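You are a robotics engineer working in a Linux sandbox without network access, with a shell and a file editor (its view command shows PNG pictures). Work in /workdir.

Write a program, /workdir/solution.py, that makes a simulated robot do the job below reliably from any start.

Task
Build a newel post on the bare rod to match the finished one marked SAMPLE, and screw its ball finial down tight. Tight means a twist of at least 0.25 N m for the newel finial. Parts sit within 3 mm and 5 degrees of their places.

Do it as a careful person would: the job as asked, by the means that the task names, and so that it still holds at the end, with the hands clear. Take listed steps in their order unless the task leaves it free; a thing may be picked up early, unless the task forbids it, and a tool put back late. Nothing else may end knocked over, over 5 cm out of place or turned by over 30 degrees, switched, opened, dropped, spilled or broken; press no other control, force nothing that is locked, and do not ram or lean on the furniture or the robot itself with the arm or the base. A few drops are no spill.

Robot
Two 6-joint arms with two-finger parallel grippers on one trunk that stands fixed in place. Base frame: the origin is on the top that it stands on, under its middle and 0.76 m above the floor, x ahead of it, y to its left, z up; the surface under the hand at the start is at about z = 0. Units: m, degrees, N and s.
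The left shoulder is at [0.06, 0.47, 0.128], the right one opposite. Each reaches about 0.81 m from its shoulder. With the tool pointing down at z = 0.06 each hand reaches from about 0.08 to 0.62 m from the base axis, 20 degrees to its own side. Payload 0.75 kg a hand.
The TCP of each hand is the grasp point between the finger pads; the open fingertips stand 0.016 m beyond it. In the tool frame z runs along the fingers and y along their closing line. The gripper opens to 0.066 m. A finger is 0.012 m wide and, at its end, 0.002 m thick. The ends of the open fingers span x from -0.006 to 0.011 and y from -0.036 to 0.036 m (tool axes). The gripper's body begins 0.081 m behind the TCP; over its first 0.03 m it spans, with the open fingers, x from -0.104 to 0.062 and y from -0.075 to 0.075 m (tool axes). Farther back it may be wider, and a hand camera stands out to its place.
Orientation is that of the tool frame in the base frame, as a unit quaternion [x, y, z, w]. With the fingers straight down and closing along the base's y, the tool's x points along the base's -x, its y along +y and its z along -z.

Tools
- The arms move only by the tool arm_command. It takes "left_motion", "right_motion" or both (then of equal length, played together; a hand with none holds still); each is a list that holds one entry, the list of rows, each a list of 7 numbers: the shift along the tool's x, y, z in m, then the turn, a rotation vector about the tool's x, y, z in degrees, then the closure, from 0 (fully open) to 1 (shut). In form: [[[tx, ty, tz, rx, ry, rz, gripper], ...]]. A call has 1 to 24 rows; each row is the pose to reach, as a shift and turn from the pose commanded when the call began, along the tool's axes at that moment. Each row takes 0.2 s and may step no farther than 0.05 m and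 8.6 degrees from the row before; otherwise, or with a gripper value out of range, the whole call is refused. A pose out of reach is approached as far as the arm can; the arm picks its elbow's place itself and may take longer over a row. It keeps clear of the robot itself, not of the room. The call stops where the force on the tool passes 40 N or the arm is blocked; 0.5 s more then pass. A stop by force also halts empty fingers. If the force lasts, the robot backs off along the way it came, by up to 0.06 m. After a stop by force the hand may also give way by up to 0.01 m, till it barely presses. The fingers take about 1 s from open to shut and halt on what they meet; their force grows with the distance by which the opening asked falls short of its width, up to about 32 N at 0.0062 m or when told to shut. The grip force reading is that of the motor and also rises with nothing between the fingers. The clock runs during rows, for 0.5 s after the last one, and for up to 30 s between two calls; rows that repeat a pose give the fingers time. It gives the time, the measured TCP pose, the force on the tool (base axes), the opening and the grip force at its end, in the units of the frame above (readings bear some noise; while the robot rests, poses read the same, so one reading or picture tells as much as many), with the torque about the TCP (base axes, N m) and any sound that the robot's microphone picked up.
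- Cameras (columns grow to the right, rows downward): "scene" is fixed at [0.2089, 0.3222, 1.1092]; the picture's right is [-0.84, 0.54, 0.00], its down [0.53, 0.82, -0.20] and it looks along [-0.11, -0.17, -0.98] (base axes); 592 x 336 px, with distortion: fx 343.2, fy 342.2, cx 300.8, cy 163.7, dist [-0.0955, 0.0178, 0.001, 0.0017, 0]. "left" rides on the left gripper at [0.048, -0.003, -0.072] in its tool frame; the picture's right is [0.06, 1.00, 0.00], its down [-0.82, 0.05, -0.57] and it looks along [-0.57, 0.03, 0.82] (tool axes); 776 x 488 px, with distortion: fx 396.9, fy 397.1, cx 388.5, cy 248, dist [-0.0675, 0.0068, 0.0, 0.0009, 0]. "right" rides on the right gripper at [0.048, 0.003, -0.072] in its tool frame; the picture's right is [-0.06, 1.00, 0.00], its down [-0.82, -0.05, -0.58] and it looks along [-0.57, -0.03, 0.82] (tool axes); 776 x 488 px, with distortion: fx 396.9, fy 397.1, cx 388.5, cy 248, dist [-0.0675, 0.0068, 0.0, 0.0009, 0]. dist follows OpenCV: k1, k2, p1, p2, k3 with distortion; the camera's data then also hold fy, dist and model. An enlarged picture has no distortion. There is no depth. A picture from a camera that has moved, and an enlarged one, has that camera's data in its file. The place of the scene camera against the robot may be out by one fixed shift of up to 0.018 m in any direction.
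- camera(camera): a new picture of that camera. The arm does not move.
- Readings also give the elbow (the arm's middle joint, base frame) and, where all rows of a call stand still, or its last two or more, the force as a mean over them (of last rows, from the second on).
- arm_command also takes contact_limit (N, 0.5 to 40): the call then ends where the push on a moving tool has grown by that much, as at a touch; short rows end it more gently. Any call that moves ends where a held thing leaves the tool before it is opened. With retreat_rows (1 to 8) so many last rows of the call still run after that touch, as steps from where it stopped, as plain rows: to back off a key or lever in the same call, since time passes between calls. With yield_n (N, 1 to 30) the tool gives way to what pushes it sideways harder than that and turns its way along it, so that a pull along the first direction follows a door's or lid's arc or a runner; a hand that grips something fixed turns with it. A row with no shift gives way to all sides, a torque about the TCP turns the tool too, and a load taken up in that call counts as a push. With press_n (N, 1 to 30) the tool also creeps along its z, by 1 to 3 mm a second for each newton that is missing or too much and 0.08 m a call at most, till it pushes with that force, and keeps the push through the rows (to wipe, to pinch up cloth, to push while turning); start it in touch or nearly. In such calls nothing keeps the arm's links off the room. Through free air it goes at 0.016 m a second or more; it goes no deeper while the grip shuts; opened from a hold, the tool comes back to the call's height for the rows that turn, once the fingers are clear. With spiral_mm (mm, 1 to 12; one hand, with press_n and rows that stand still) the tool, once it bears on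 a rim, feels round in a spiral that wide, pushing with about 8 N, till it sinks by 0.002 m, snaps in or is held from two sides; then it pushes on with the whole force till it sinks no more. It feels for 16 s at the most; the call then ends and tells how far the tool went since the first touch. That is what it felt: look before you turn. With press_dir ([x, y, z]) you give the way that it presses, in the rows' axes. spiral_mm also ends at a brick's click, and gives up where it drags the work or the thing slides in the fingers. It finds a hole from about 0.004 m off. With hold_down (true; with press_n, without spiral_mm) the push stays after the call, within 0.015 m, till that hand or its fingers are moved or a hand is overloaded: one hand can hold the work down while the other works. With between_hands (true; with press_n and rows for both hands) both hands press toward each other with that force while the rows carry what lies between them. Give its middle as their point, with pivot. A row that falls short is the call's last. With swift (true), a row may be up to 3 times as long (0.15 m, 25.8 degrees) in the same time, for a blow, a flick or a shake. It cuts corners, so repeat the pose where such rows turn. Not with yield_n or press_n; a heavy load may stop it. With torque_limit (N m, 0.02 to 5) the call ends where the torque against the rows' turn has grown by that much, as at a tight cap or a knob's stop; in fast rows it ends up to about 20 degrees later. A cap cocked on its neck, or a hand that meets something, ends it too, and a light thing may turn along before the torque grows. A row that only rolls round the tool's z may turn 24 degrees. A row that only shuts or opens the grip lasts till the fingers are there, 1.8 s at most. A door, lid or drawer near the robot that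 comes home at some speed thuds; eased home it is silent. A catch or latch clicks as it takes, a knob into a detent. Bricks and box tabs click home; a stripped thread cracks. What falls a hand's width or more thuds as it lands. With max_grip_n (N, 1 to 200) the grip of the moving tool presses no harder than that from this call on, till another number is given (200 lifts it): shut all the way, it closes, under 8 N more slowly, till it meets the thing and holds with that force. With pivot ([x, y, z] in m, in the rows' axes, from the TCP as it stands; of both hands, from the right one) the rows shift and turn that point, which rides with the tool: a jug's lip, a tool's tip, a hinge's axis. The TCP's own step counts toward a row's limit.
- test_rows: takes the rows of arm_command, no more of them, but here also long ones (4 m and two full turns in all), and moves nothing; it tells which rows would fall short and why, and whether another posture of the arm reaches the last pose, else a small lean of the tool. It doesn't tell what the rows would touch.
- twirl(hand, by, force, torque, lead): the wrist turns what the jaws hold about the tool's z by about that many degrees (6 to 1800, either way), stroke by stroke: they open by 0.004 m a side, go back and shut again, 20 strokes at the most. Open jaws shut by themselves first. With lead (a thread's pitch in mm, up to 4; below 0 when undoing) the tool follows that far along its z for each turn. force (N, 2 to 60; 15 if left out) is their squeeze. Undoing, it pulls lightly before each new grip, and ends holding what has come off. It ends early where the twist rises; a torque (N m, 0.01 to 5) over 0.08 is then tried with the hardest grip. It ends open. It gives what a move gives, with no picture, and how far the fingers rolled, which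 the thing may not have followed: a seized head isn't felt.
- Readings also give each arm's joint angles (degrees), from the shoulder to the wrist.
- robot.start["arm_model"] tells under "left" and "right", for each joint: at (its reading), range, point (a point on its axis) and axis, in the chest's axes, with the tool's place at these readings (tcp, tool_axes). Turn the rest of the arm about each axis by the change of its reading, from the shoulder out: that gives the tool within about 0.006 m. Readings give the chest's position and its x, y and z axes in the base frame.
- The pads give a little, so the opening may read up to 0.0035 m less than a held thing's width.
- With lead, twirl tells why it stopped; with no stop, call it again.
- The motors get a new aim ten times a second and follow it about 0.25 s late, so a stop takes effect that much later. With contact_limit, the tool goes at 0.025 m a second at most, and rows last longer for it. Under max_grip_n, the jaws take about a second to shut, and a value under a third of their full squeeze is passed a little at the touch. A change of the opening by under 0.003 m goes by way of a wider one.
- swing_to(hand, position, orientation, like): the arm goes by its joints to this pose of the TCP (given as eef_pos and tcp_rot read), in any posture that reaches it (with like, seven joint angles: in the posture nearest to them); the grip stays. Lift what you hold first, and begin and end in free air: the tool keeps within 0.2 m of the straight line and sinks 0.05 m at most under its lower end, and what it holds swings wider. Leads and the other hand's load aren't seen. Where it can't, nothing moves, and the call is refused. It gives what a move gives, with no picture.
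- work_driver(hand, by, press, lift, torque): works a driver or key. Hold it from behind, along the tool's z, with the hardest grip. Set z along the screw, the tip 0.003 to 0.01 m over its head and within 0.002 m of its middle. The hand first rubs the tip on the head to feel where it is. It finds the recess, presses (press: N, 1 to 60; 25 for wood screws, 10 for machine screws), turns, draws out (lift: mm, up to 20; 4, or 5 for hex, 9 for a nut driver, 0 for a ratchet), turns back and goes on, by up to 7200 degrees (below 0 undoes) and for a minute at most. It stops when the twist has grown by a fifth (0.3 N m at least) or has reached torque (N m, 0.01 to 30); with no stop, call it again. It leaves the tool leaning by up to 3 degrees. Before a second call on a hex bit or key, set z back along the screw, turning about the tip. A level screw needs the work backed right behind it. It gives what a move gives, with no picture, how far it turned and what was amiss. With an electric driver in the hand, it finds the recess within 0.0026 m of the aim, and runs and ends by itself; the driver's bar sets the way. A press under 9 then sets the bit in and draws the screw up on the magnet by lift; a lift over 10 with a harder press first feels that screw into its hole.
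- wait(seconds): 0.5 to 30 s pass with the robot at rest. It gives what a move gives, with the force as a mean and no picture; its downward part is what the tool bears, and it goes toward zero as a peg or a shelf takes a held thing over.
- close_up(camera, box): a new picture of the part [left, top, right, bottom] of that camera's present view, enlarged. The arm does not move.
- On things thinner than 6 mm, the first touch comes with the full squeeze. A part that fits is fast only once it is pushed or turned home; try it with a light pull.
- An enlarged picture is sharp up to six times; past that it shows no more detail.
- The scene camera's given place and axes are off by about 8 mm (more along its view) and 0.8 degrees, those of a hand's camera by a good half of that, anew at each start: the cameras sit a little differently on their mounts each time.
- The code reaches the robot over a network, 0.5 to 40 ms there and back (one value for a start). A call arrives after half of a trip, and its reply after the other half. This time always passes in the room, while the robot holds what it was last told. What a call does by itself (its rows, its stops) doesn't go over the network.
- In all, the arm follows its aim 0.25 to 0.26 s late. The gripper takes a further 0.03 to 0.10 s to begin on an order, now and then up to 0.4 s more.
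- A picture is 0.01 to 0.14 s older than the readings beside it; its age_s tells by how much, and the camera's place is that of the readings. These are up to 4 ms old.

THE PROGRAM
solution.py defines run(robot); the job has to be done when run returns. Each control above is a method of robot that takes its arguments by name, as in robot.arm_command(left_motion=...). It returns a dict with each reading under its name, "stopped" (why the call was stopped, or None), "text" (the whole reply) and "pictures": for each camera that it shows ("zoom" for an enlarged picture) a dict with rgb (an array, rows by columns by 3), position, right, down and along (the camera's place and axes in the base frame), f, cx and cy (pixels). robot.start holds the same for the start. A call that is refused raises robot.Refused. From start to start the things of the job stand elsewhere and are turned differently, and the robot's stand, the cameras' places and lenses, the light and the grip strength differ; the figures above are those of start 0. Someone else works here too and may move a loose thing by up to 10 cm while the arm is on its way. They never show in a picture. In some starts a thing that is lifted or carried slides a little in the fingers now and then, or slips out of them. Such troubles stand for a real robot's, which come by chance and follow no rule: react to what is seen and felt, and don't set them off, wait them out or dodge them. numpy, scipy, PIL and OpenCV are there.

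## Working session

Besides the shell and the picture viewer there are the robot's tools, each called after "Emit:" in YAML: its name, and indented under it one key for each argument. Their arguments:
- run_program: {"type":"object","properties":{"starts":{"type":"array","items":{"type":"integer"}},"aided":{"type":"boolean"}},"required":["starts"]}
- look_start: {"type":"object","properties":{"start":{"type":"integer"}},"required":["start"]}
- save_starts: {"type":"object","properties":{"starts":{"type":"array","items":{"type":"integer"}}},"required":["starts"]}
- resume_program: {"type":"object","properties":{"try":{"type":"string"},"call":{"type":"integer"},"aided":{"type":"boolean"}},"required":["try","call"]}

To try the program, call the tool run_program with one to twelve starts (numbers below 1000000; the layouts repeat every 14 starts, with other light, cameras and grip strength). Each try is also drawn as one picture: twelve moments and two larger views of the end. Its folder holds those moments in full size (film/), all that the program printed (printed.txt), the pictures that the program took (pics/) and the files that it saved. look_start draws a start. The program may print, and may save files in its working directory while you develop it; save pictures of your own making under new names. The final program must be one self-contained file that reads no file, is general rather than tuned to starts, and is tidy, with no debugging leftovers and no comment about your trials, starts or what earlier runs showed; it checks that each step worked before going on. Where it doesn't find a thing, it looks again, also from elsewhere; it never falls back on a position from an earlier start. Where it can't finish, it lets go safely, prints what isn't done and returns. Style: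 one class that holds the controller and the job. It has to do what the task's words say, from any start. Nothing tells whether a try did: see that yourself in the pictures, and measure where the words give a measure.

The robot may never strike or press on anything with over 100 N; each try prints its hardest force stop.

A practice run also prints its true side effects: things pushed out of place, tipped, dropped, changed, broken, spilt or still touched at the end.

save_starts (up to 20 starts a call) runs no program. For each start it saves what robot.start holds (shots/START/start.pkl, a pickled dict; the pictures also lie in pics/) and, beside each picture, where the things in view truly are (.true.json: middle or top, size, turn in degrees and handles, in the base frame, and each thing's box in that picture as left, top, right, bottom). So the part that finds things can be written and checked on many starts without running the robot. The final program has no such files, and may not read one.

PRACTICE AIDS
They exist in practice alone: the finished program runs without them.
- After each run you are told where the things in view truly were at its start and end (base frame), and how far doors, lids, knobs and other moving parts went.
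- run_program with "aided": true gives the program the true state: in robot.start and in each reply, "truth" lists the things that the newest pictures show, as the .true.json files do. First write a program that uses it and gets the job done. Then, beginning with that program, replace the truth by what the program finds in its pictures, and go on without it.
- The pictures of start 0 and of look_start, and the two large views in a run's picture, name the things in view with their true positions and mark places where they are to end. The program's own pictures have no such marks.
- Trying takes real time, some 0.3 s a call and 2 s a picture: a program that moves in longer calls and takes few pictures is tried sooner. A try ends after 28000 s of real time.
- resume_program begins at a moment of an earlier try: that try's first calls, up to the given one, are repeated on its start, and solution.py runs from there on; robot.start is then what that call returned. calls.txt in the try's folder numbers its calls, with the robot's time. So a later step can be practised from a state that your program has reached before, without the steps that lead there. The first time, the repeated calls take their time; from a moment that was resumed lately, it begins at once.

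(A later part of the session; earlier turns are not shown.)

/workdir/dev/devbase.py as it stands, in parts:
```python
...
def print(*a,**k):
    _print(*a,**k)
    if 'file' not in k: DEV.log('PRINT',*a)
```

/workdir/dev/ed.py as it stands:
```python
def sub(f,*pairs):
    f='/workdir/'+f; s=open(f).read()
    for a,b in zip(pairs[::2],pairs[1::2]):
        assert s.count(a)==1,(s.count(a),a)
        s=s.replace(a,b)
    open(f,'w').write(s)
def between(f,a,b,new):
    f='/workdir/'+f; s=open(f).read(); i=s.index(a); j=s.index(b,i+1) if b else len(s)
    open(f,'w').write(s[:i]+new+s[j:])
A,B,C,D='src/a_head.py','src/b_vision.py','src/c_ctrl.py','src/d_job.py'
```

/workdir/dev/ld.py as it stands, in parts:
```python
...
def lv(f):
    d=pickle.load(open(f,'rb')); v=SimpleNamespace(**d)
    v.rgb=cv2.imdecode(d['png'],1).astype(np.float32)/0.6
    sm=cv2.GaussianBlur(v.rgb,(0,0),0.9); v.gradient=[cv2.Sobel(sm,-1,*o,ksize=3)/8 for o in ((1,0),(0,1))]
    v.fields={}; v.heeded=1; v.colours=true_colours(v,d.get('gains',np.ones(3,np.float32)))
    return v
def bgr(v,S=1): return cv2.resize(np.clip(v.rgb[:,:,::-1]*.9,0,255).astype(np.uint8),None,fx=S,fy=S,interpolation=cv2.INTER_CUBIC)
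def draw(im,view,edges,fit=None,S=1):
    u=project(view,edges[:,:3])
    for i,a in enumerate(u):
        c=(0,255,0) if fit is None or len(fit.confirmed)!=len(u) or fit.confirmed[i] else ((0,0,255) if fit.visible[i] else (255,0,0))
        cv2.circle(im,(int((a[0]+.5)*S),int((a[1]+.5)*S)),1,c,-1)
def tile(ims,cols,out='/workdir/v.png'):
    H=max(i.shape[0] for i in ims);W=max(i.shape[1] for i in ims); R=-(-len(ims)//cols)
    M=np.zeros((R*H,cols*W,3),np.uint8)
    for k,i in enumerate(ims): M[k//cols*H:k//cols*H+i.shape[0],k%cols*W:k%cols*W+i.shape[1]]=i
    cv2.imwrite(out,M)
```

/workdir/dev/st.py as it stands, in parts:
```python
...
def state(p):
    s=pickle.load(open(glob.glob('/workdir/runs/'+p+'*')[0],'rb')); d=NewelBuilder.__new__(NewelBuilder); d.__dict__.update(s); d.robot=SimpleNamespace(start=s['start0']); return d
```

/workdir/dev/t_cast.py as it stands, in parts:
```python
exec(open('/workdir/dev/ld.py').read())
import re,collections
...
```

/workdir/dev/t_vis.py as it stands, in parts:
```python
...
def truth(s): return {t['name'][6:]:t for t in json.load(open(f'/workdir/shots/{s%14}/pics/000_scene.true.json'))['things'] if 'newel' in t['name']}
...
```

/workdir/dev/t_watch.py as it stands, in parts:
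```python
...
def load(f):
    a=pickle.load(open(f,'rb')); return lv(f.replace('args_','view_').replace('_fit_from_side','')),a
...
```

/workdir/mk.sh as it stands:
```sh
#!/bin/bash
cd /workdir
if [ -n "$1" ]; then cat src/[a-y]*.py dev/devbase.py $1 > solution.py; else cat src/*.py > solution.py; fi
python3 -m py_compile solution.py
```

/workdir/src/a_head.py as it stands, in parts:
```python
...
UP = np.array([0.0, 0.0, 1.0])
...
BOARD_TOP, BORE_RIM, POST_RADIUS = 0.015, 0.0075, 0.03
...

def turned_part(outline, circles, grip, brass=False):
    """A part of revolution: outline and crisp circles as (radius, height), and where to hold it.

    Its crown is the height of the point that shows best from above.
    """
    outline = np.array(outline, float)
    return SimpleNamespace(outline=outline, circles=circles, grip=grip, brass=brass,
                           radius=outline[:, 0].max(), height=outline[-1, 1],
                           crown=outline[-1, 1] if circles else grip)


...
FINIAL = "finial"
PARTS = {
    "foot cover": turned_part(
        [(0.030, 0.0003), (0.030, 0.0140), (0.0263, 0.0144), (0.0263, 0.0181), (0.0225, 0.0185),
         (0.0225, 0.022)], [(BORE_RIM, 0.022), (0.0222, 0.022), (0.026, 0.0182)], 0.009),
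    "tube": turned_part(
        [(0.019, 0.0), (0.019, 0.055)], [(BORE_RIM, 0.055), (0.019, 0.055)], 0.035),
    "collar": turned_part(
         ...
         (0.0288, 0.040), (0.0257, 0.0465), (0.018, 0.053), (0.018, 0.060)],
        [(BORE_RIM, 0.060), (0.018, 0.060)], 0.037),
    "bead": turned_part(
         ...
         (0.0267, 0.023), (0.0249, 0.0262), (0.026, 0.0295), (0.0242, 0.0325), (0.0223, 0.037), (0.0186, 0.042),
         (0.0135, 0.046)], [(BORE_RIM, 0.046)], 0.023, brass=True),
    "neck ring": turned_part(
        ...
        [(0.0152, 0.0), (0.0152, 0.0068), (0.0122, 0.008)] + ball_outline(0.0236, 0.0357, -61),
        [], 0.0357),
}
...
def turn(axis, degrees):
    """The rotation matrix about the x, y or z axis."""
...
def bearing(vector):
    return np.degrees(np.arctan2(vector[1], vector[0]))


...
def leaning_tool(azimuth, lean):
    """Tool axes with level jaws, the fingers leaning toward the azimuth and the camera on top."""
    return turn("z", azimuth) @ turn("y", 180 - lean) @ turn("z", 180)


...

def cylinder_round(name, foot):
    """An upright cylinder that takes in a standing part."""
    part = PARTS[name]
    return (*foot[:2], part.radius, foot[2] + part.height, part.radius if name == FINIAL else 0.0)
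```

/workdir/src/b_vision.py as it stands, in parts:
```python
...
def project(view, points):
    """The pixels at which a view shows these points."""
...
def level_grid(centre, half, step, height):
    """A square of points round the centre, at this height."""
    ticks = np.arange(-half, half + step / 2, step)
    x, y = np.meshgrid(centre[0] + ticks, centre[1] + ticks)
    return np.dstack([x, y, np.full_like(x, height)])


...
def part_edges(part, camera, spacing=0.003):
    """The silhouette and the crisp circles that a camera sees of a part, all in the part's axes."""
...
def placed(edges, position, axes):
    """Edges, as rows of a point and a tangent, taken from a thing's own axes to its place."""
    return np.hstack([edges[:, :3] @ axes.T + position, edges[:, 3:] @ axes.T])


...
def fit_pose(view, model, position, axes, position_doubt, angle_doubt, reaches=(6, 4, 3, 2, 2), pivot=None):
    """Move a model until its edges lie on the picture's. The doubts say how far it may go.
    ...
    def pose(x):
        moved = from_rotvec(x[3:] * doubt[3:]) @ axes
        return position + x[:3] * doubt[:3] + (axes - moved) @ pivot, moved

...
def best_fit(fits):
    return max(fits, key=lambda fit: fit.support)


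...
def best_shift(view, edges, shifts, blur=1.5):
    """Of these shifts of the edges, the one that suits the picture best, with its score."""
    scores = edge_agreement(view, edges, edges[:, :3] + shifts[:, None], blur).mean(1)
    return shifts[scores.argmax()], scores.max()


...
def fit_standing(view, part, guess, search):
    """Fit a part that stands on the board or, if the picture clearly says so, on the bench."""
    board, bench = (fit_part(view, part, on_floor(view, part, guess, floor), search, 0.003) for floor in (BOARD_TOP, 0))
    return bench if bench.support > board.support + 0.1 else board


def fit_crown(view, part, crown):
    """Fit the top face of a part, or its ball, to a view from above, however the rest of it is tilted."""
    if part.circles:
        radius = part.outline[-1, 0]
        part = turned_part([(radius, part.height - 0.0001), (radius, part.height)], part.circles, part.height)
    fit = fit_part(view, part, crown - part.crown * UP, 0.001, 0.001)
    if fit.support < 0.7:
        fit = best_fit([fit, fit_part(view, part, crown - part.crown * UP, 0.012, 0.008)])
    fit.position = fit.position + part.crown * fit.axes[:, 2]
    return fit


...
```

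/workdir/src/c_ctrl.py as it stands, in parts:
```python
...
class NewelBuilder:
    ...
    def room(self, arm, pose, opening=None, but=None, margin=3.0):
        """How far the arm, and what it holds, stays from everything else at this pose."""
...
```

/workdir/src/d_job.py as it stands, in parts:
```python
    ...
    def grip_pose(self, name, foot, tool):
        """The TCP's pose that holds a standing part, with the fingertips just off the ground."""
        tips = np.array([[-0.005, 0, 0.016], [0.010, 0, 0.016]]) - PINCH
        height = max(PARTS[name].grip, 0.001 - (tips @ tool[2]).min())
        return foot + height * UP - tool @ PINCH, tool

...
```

View /workdir/v.png

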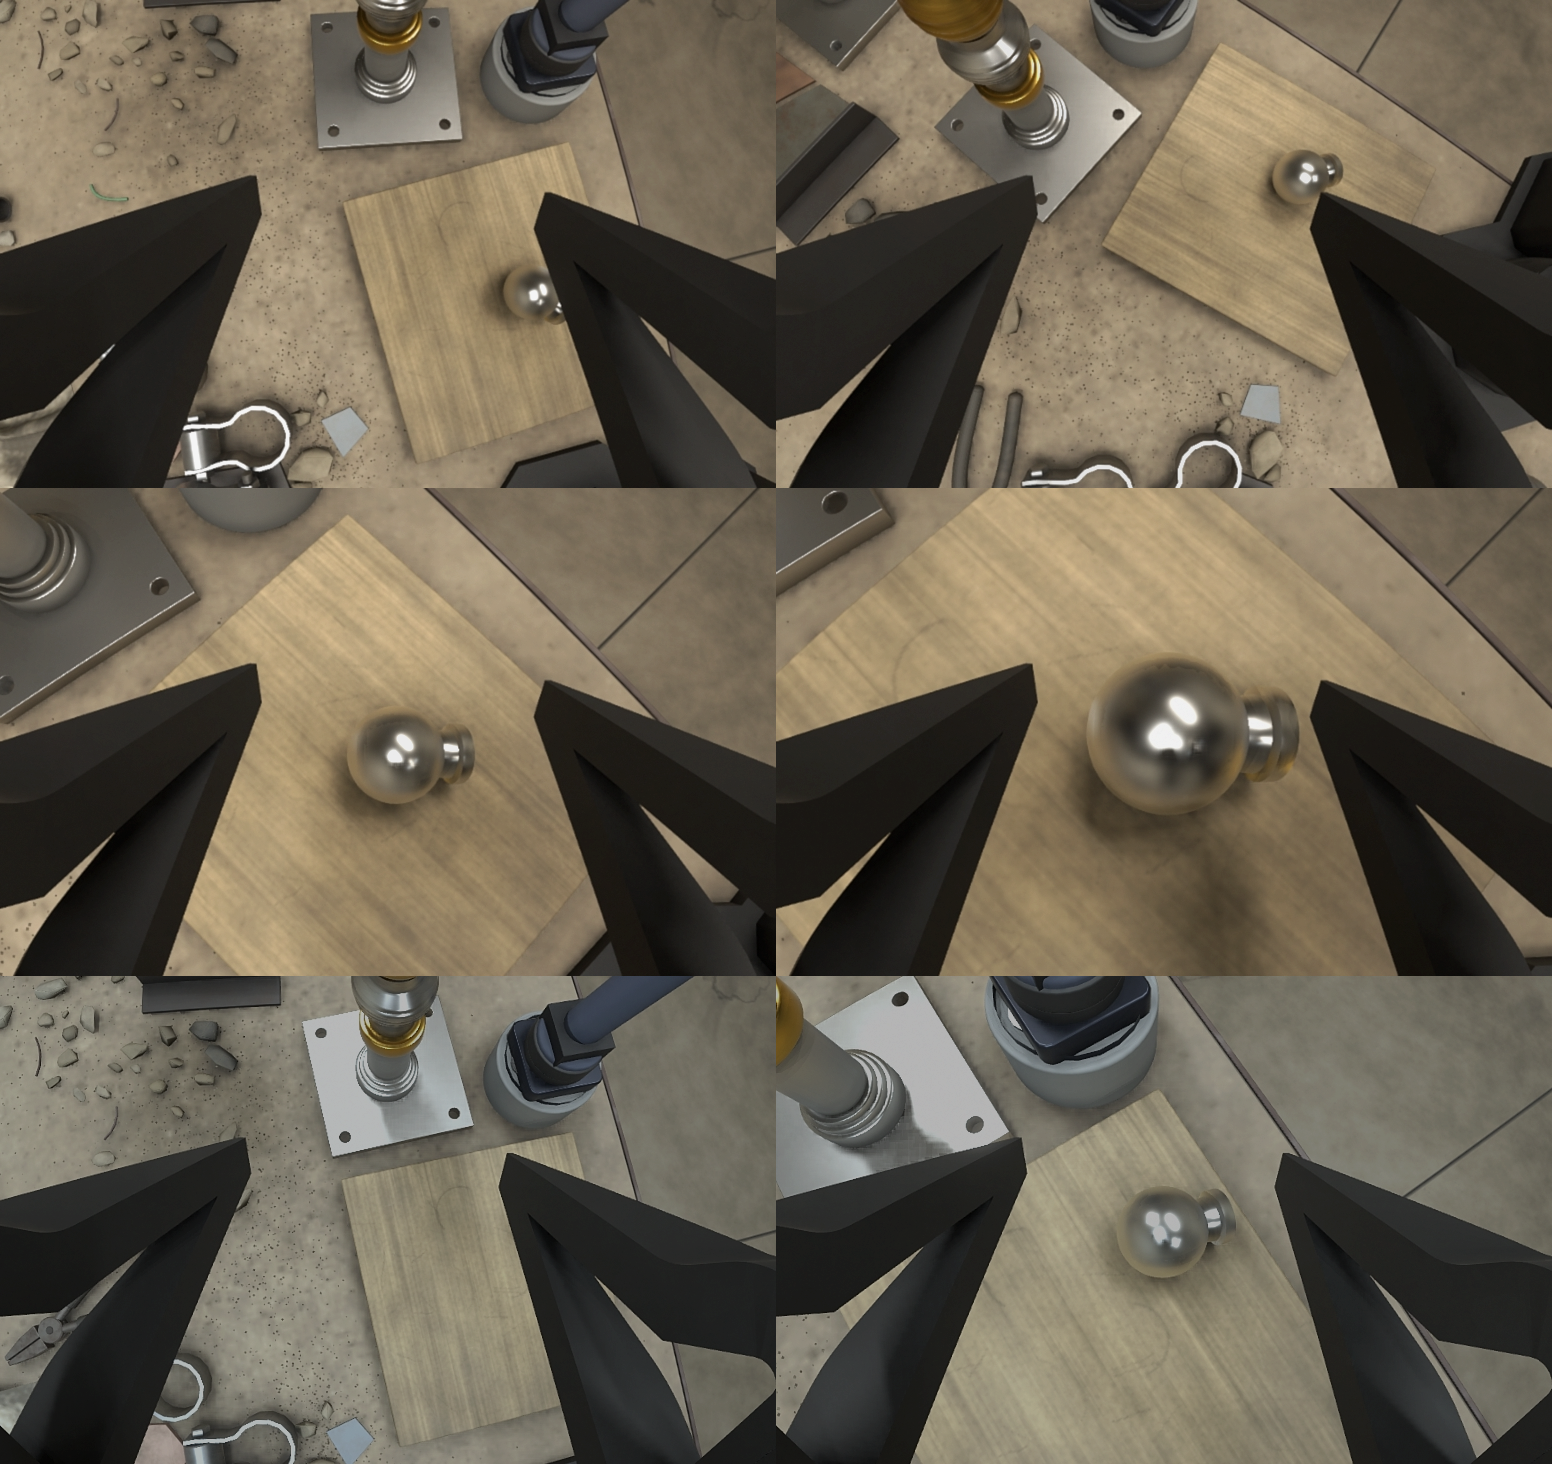

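```bash
cd /workdir; ./mk.sh && cp solution.py dev/final_wb.py && mkdir -p dev/src_wb && cp src/*.py dev/src_wb/; sed -n '/^def part_edges/,/^def on_floor/p' src/b_vision.py; cat dev/st.py; cat dev/e13.py; ls runs/046_start1060 | grep state
```

```text
def part_edges(part, camera, spacing=0.003):
    """The silhouette and the crisp circles that a camera sees of a part, all in the part's axes."""
    outline = np.vstack([[0, part.outline[0, 1]], part.outline, [0, part.height]])
    runs = np.diff(outline, axis=0)
    normals = unit(runs[:, ::-1] * [1, -1])
    distance, toward = np.hypot(*camera[:2]), bearing(camera)
    least = 0.013 / np.linalg.norm(camera - part.height * UP)
    edges = [circle_edges(height * UP, radius, int(max(6.3 * radius, least) / spacing))
             for radius, height in part.circles]
    for (radius, height), run, (out, up), before, ahead in zip(outline[1:], runs[1:], normals[1:], normals, runs):
        if (ahead[0] * run[1] - ahead[1] * run[0] > 0
                and all(np.hypot(radius - r, height - z) > 0.001 for r, z in part.circles)):
            corner = circle_edges(height * UP, radius, int(6.3 * radius / spacing))
            sight = np.stack([corner[:, :2] @ camera[:2] / radius - radius, 0 * corner[:, 0] + camera[2] - height], 1)
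            edges.append(corner[(sight @ before) * (sight @ [out, up]) < 0])
        grazing = (radius * out - (camera[2] - height) * up) / (distance * out + 1e-9)
        if abs(grazing) < 1:
            for side in (-1, 1):
                flank = heading(toward + side * np.degrees(np.arccos(grazing)))
                start = radius * flank + height * UP
                edges.append(line_edges(start, start + run[0] * flank + run[1] * UP, round(np.hypot(*run) / spacing)))
    return unhidden(np.vstack(edges), part, camera)


def unhidden(edges, part, camera):
    """The edges that the part doesn't hide from the camera."""
    rays = edges[:, None, :3] + np.geomspace(0.001, 0.25, 24)[:, None] * unit(camera - edges[:, None, :3])
    solid = np.interp(rays[..., 2], part.outline[:, 1], part.outline[:, 0], left=0, right=0) - 0.0003
    return edges[np.all(np.linalg.norm(rays[..., :2], axis=2) > solid, axis=1)]


def finger_edges(opening):
    outlines = [FINGER_OUTLINE * [1, side, 1] + [0, side * opening / 2, 0] for side in (-1, 1)]
    return np.vstack([line_edges(a, b, 14) for outline in outlines for a, b in zip(outline, outline[1:])])


def placed(edges, position, axes):
    """Edges, as rows of a point and a tangent, taken from a thing's own axes to its place."""
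    return np.hstack([edges[:, :3] @ axes.T + position, edges[:, 3:] @ axes.T])


def edge_pixels(view, edges):
    """Where the edges lie in the picture, and their normals there."""
    pixels = project(view, edges[:, :3])
    along = unit(project(view, edges[:, :3] + 1e-4 * edges[:, 3:]) - pixels)
    return pixels, along[:, ::-1] * [1, -1]


def match_edges(view, pixels, normals, reach):
    """The offset along each normal to the best edge within reach, and whether there is one."""
    offsets = np.arange(-reach - 3, reach + 3.01, 0.25)
    probes = pixels[:, None] + offsets[:, None] * normals[:, None]
    probes = probes + np.multiply.outer([-1.3, 0, 1.3], normals[:, None, ::-1] * [1, -1])
    dx, dy = (sample(gradient, probes).mean(0) for gradient in view.gradient)
    nx, ny = normals[:, None, :1], normals[:, None, 1:]
    across = np.linalg.norm(dx * nx + dy * ny, axis=2)
    aligned = across > 1.5 * np.linalg.norm(dy * nx - dx * ny, axis=2)
    centre = across[:, 12:-12]
    peak = (centre >= across[:, 11:-13]) & (centre > across[:, 13:-11]) & aligned[:, 12:-12]
    crispness = centre - (across[:, :-24] + across[:, 24:]) / 3
    offsets = offsets[12:-12]
    worth = peak * np.sqrt(np.clip(crispness - 1, 0, 20)) * np.exp(-(offsets / reach) ** 2)
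    return offsets[worth.argmax(1)], worth.max(1) > 0


def fit_pose(view, model, position, axes, position_doubt, angle_doubt, reaches=(6, 4, 3, 2, 2), pivot=None):
    """Move a model until its edges lie on the picture's. The doubts say how far it may go.

    The model is a function of the camera's place in the model's axes. The result's `support`
    is the share of the visible edges that the picture confirms.
    """
    pivot = np.zeros(3) if pivot is None else pivot
    doubt = np.r_[np.broadcast_to(position_doubt, 3), np.broadcast_to(angle_doubt, 3)]

    def pose(x):
        moved = from_rotvec(x[3:] * doubt[3:]) @ axes
        return position + x[:3] * doubt[:3] + (axes - moved) @ pivot, moved

    def misfit(x):
        origin, moved = pose(x)
        error = ((project(view, points @ moved.T + origin) - targets) * normals).sum(1)
        soft = np.sign(error) * np.sqrt(np.log1p((error / scale) ** 2)) * scale
        return np.r_[soft / 1.2, x]

    x = np.zeros(6)
    for reach in reaches:
        origin, moved = pose(x)
        edges = model((view.position - origin) @ moved)
        pixels, normals = edge_pixels(view, placed(edges, origin, moved))
        visible = is_visible(view, pixels)
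        offsets, found = match_edges(view, pixels, normals, reach)
        found &= visible
        points, normals, scale = edges[found, :3], normals[found], reach / 3
        targets = pixels[found] + offsets[found, None] * normals
        x = least_squares(misfit, x, max_nfev=12).x
    origin, moved = pose(x)
    confirmed = found & (np.abs(offsets) < 1.3)
    return SimpleNamespace(position=origin, axes=moved, confirmed=confirmed, visible=visible,
                           support=confirmed.sum() / max(visible.sum(), 0.4 * len(visible)))


def best_fit(fits):
    return max(fits, key=lambda fit: fit.support)


def edge_agreement(view, edges, points, blur=1.5):
    """How well the picture bears out each edge, from -1 to 1, if it is moved to these points."""
    if blur not in view.fields:
        view.fields[blur] = edge_field(view.rgb, blur) * (view.blind == 0)[..., None] * view.heeded
    _, normals = edge_pixels(view, edges)
    wanted = (normals[:, 0] + 1j * normals[:, 1]) ** 2
    found = sample(view.fields[blur], project(view, points))
    return found[..., 0] * wanted.real + found[..., 1] * wanted.imag


def best_shift(view, edges, shifts, blur=1.5):
    """Of these shifts of the edges, the one that suits the picture best, with its score."""
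    scores = edge_agreement(view, edges, edges[:, :3] + shifts[:, None], blur).mean(1)
    return shifts[scores.argmax()], scores.max()


def fit_part(view, part, position, search, depth):
    """Fit a standing part to a view, within `search` sideways and `depth` up or down."""
    def shifted(start, half, step, blur):
        count = 2 * int(half / step) + 1
        edges = placed(part_edges(part, view.position - start, 0.004), start, np.eye(3))
        shifts = box_points((-half, half), (-half, half), (0, 0), (count, count, 1))
        shift, score = best_shift(view, edges, shifts, blur)
        return score, start + shift

    sight = position + part.grip * UP - view.position
    pixel = np.linalg.norm(sight) / view.focal[0]
    if search > 20 * pixel:
        position = shifted(position, search, 3 * pixel, 3.0)[1]
    swell = depth * part.radius / np.linalg.norm(sight) / pixel
    rises = np.linspace(-depth, depth, 2 * int(np.ceil(swell / 2)) + 1)
    guesses = [shifted(position + rise * sight / sight[2], min(search, 20 * pixel), 1.5 * pixel, 1.5) for rise in rises]
    return best_fit(fit_pose(view, lambda camera: part_edges(part, camera), start, np.eye(3),
                             (0.003, 0.003, 0.002), (0.3, 0.3, 0.01), (3, 2, 2))
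                    for _, start in sorted(guesses, key=lambda guess: -guess[0])[:3])


def on_floor(view, part, position, floor):
# load a checkpoint offline: d=state('024_start5/state_314')
import sys,glob,pickle,re
exec(''.join(open(f).read() for f in sorted(glob.glob('/workdir/src/[a-y]*.py'))))
np.set_printoptions(precision=1,suppress=True,linewidth=170)
def state(p):
    s=pickle.load(open(glob.glob('/workdir/runs/'+p+'*')[0],'rb')); d=NewelBuilder.__new__(NewelBuilder); d.__dict__.update(s); d.robot=SimpleNamespace(start=s['start0']); return d
def run(robot):
    d=Dev(robot)
    try: d.run()
    except Exception as e: print('CRASH',repr(e)); d.log(traceback.format_exc())
    d.checkpoint('end'); d.show(*PARTS,'foot plate'); print('real %.0f'%(time.time()-d.t0))
state_028_foot_cover.pkl
state_081_tube.pkl
state_128_collar.pkl
state_177_urn.pkl
state_245_bead.pkl
state_286_neck_ring.pkl
state_327_finial.pkl
state_490_end.pkl
```

```bash
cd /workdir && cat > /tmp/t8.py <<'E'
exec(open('/workdir/dev/st.py').read())
d=state('046_start1060/state_327'); arm=d.arms[0]; name=FINIAL; part=PARTS[name]
print('other',d.pose(d.arms[1])[0])
for x,y in ((.02,.14),(.02,.22),(.02,.3),(.09,.12),(.09,.21),(.09,.3),(.17,.12),(.17,.21),(.17,.3),(.25,.1),(.25,.25)):
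    foot=np.array([x,y,.003]); d.loose={name:foot}; out=[]
    for lean in (44,35,28):
        s=''
        for az in range(0,360,15):
            p,t=d.grip_pose(name,foot,leaning_tool(az,lean))
            ok=d.room(arm,(p,t),.063,name)>.002 and all(d.room(arm,(p+z*UP,t),but=name)>.015 for z in (.1,.2))
            s+='#' if ok else '.'
        out.append(s)
    foot=np.array([x,y,.015])
    for lean in (-32,-46,-55):
        s=''
        for az in range(0,360,15):
            p,t=d.grip_pose(name,foot,leaning_tool(az,lean))
            ok=d.room(arm,(p,t),.063,name)>.002 and all(d.room(arm,(p+z*UP,t),but=name)>.015 for z in (.1,.16))
            s+='#' if ok else '.'
        out.append(s)
    print(x,y,' '.join(out))
E
python3 /tmp/t8.py
```

```text
other [ 0.3 -0.2  0.2]
0.02 0.14 ##........############## ##........############## ##........############## ##############........## ##############........## #####..#######........##
0.02 0.22 ###......######......### ###############.....#### ################...##### ####....#########..##### ###......#######....#### ###......######......###
0.02 0.3 ###.....#####.........## #############.........## #############.........## #.........######...##### #.........######...##### #.........#####.....####
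0.09 0.12 ...........############# ...........############# ...........#######.##### ############..........## ############...........# ######.#####...........#
0.09 0.21 ####......######......## ######..#########....### ##################..#### ######..##########..#### ####......######.....### ####......######......##
0.09 0.3 #####.....#####......... ###############......... ###############......... ###.........######..#### ###.........######...### ###.........####......##
0.17 0.12 #..........########.#### #..........########.#### ##........#########.#### ################.....### #############..........# #######.#####...........
0.17 0.21 #####......#######....## #######..##########..### ######################## ###################..### ######....########....## #####......######......#
0.17 0.3 .#####.....######....... .################....... #################....... #####.......#######...## #####........######...## #####........#####......
0.25 0.1 #............#######.### #...........########.### ##.........#########.### ##############...#.....# #############........... .#######.####...........
0.25 0.25 ######......#######....# ########...##########.## #####################.## ####################..## #######....########..... .######.....######......
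```

```bash
cd /workdir && python3 - <<'E'
exec(open('/workdir/dev/ed.py').read())
sub(A,'''def turned_part(outline, circles, grip, brass=False):
    """A part of revolution: outline and crisp circles as (radius, height), and where to hold it.

    Its crown is the height of the point that shows best from above.
    """
    outline = np.array(outline, float)
    return SimpleNamespace(outline=outline, circles=circles, grip=grip, brass=brass,
''','''def turned_part(outline, circles, grip, brass=False, toppled=0):
    """A part of revolution: outline and crisp circles as (radius, height), and the height of its waist, to hold it by.

    Its crown is the height of the point that shows best from above. One that can topple then tilts by `toppled`.
    """
    outline = np.array(outline, float)
    return SimpleNamespace(outline=outline, circles=circles, grip=grip, brass=brass, toppled=toppled,
''',
'''[(BORE_RIM, 0.055), (0.019, 0.055)], 0.035),''','''[(BORE_RIM, 0.055), (0.019, 0.055)], 0.035, toppled=90),''',
'''(0.018, 0.060)], 0.037),''','''(0.018, 0.060)], 0.037, toppled=72),''',
'''0.023, brass=True),''','''0.023, brass=True, toppled=90),''',
'''[], 0.0357),''','''[], 0.0357, toppled=76),''',
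'''def cylinder_round(name, foot):''','''def lying_axes(part, azimuth):
    """The axes of a toppled part whose foot points toward the azimuth."""
    return turn("z", azimuth) @ turn("y", -part.toppled)


def is_lying(axes):
    return axes[2, 2] < 0.7


def waist_height(part, axes):
    """The height of a part's waist over the floor that it rests on with these axes."""
    return ((part.outline - [0, part.grip]) @ [np.hypot(*axes[:2, 2]), -axes[2, 2]]).max()


def resting_foot(part, spot, axes):
    """The foot of a part that rests with these axes, and with its waist over this spot of the floor."""
    return spot + waist_height(part, axes) * UP - part.grip * axes[:, 2]


def cylinder_round(name, foot):''')
sub(B,'''def fit_crown(view, part, crown):''','''def fit_lying(view, part, spot, search, azimuths=range(0, 360, 10)):
    """Fit a part that lies on the board or on the bench, with its foot toward one of the azimuths.

    Its `position` is the spot under its waist, and its `support` that of its foot or its body, whichever is less.
    """
    sight = spot + waist_height(part, lying_axes(part, 0)) * UP - view.position
    shifts = level_grid([0, 0], search, 3 * np.linalg.norm(sight) / view.focal[0], 0).reshape(-1, 3)
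    guesses = []
    for floor, azimuth in itertools.product((BOARD_TOP, 0), azimuths):
        axes = lying_axes(part, azimuth)
        foot = resting_foot(part, spot + (floor - spot[2]) * sight / sight[2], axes)
        edges = placed(part_edges(part, (view.position - foot) @ axes), foot, axes)
        shift, score = best_shift(view, edges, shifts, 2.5)
        guesses.append((score, foot + shift, axes))

    def refined(foot, axes):
        fit = fit_pose(view, lambda camera: part_edges(part, camera, 0.002), foot, axes, 0.003, (3, 3, 5),
                       (6, 4, 3, 2), part.grip * UP)
        at_foot = fit.edges[:, 2] < 0.014
        fit.support = min(fit.confirmed[end].sum() / max(fit.visible[end].sum(), 0.6 * end.sum(), 1)
                          for end in (at_foot, ~at_foot))
        fit.position = fit.position - resting_foot(part, np.zeros(3), fit.axes)
        return fit

    return best_fit(refined(foot, axes) for _, foot, axes in sorted(guesses, key=lambda guess: -guess[0])[:4])


def fit_crown(view, part, crown):''',
'''axes=moved, confirmed=confirmed, visible=visible,''','''axes=moved, edges=edges, confirmed=confirmed, visible=visible,''')
E
cat > dev/t_lie.py <<'E'
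exec(open('/workdir/dev/ld.py').read())
import time
ims=[]
for d in sys.argv[1:]:
  for f in sorted(glob.glob(f'/workdir/runs/{d}/args_*fit_standing.pkl')):
    part,place,search=pickle.load(open(f,'rb')); v=lv(f.replace('args_','view_').replace('_fit_standing',''))
    name=next(n for n,p in PARTS.items() if p.height==part.height and p.radius==part.radius); part=PARTS[name]
    if name not in v.truth or v.truth[name]['tilt']<30: continue
    t=time.time(); fit=fit_lying(v,part,place,search); 
    print(f.split('/')[-1][5:8],name,search,fit.position*1000,'az %.0f tilt %.0f sup %.2f'%(bearing(-fit.axes[:,2]),np.degrees(np.arccos(fit.axes[2,2])),fit.support),v.truth[name]['centre'],'%.1fs'%(time.time()-t))
    im=bgr(v); draw(im,v,placed(fit.edges,resting_foot(part,fit.position,fit.axes),fit.axes),fit); c=project(v,fit.position+.02*UP).astype(int).clip(130,[646,358]); ims.append(im[c[1]-130:c[1]+130,c[0]-130:c[0]+130])
tile(ims[:24],6)
E
python3 dev/t_lie.py 046_start1060 046_start1117
```

```text
361 finial 0.025 [ 68.7 211.5  14.1] az 141 tilt 74 sup 0.63 [0.061, 0.212, 0.037] 0.9s
363 finial 0.006 [ 64.8 212.3   3.3] az 138 tilt 76 sup 0.54 [0.061, 0.212, 0.037] 0.5s
365 finial 0.004 [ 68.6 211.1  14.8] az 141 tilt 73 sup 0.74 [0.061, 0.212, 0.037] 0.5s
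367 finial 0.003 [ 69.  209.6  15. ] az 140 tilt 74 sup 0.70 [0.061, 0.211, 0.037] 0.4s
384 finial 0.025 [ 78.1 221.3  14.5] az 148 tilt 72 sup 0.70 [0.069, 0.222, 0.037] 0.9s
386 finial 0.006 [ 78.2 221.1  15. ] az 149 tilt 72 sup 0.71 [0.069, 0.222, 0.037] 0.5s
388 finial 0.004 [ 78.  221.   14.8] az 149 tilt 73 sup 0.73 [0.069, 0.222, 0.037] 0.5s
390 finial 0.003 [ 77.6 218.7  14.2] az 161 tilt 78 sup 0.23 [0.062, 0.212, 0.037] 0.5s
402 finial 0.025 [ 70.5 210.   14.2] az 140 tilt 72 sup 0.74 [0.062, 0.212, 0.037] 1.0s
404 finial 0.006 [ 70.2 210.3  15. ] az 141 tilt 74 sup 0.50 [0.062, 0.212, 0.037] 0.5s
406 finial 0.004 [ 69.9 210.   14.7] az 140 tilt 73 sup 0.83 [0.062, 0.212, 0.037] 0.4s
408 finial 0.003 [ 70.3 210.8  14.5] az 141 tilt 74 sup 0.81 [0.062, 0.212, 0.037] 0.4s
421 finial 0.025 [ 69.4 209.3  13.9] az 145 tilt 73 sup 0.67 [0.061, 0.211, 0.037] 1.0s
423 finial 0.006 [ 69.4 209.   14.5] az 145 tilt 73 sup 0.77 [0.061, 0.211, 0.037] 0.5s
425 finial 0.004 [ 69.1 208.7  15.5] az 149 tilt 76 sup 0.32 [0.061, 0.211, 0.037] 0.5s
427 finial 0.003 [ 68.9 209.   14.8] az 160 tilt 74 sup 0.32 [0.061, 0.211, 0.037] 0.4s
481 finial 0.025 [ 54.1 -50.5   1.4] az 70 tilt 78 sup 0.71 [0.053, -0.046, 0.023] 0.8s
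483 finial 0.006 [ 53.3 -50.8   2.5] az 70 tilt 78 sup 0.62 [0.053, -0.046, 0.023] 0.5s
485 finial 0.004 [ 52.8 -50.6   2. ] az 70 tilt 79 sup 0.56 [0.053, -0.046, 0.023] 0.5s
343 finial 0.025 [ 42.2 147.9  13.8] az 165 tilt 72 sup 0.80 [0.024, 0.144, 0.037] 0.9s
345 finial 0.006 [ 41.6 148.   13.6] az 166 tilt 72 sup 0.77 [0.024, 0.144, 0.037] 0.4s
347 finial 0.004 [ 41.6 148.2  13.2] az 170 tilt 72 sup 0.37 [0.024, 0.144, 0.037] 0.4s
349 finial 0.003 [ 41.6 148.3  15.1] az -120 tilt 79 sup 0.27 [0.024, 0.144, 0.037] 0.5s
351 finial 0.003 [ 40.6 148.   15.1] az -100 tilt 75 sup 0.34 [0.023, 0.14, 0.037] 0.4s
```

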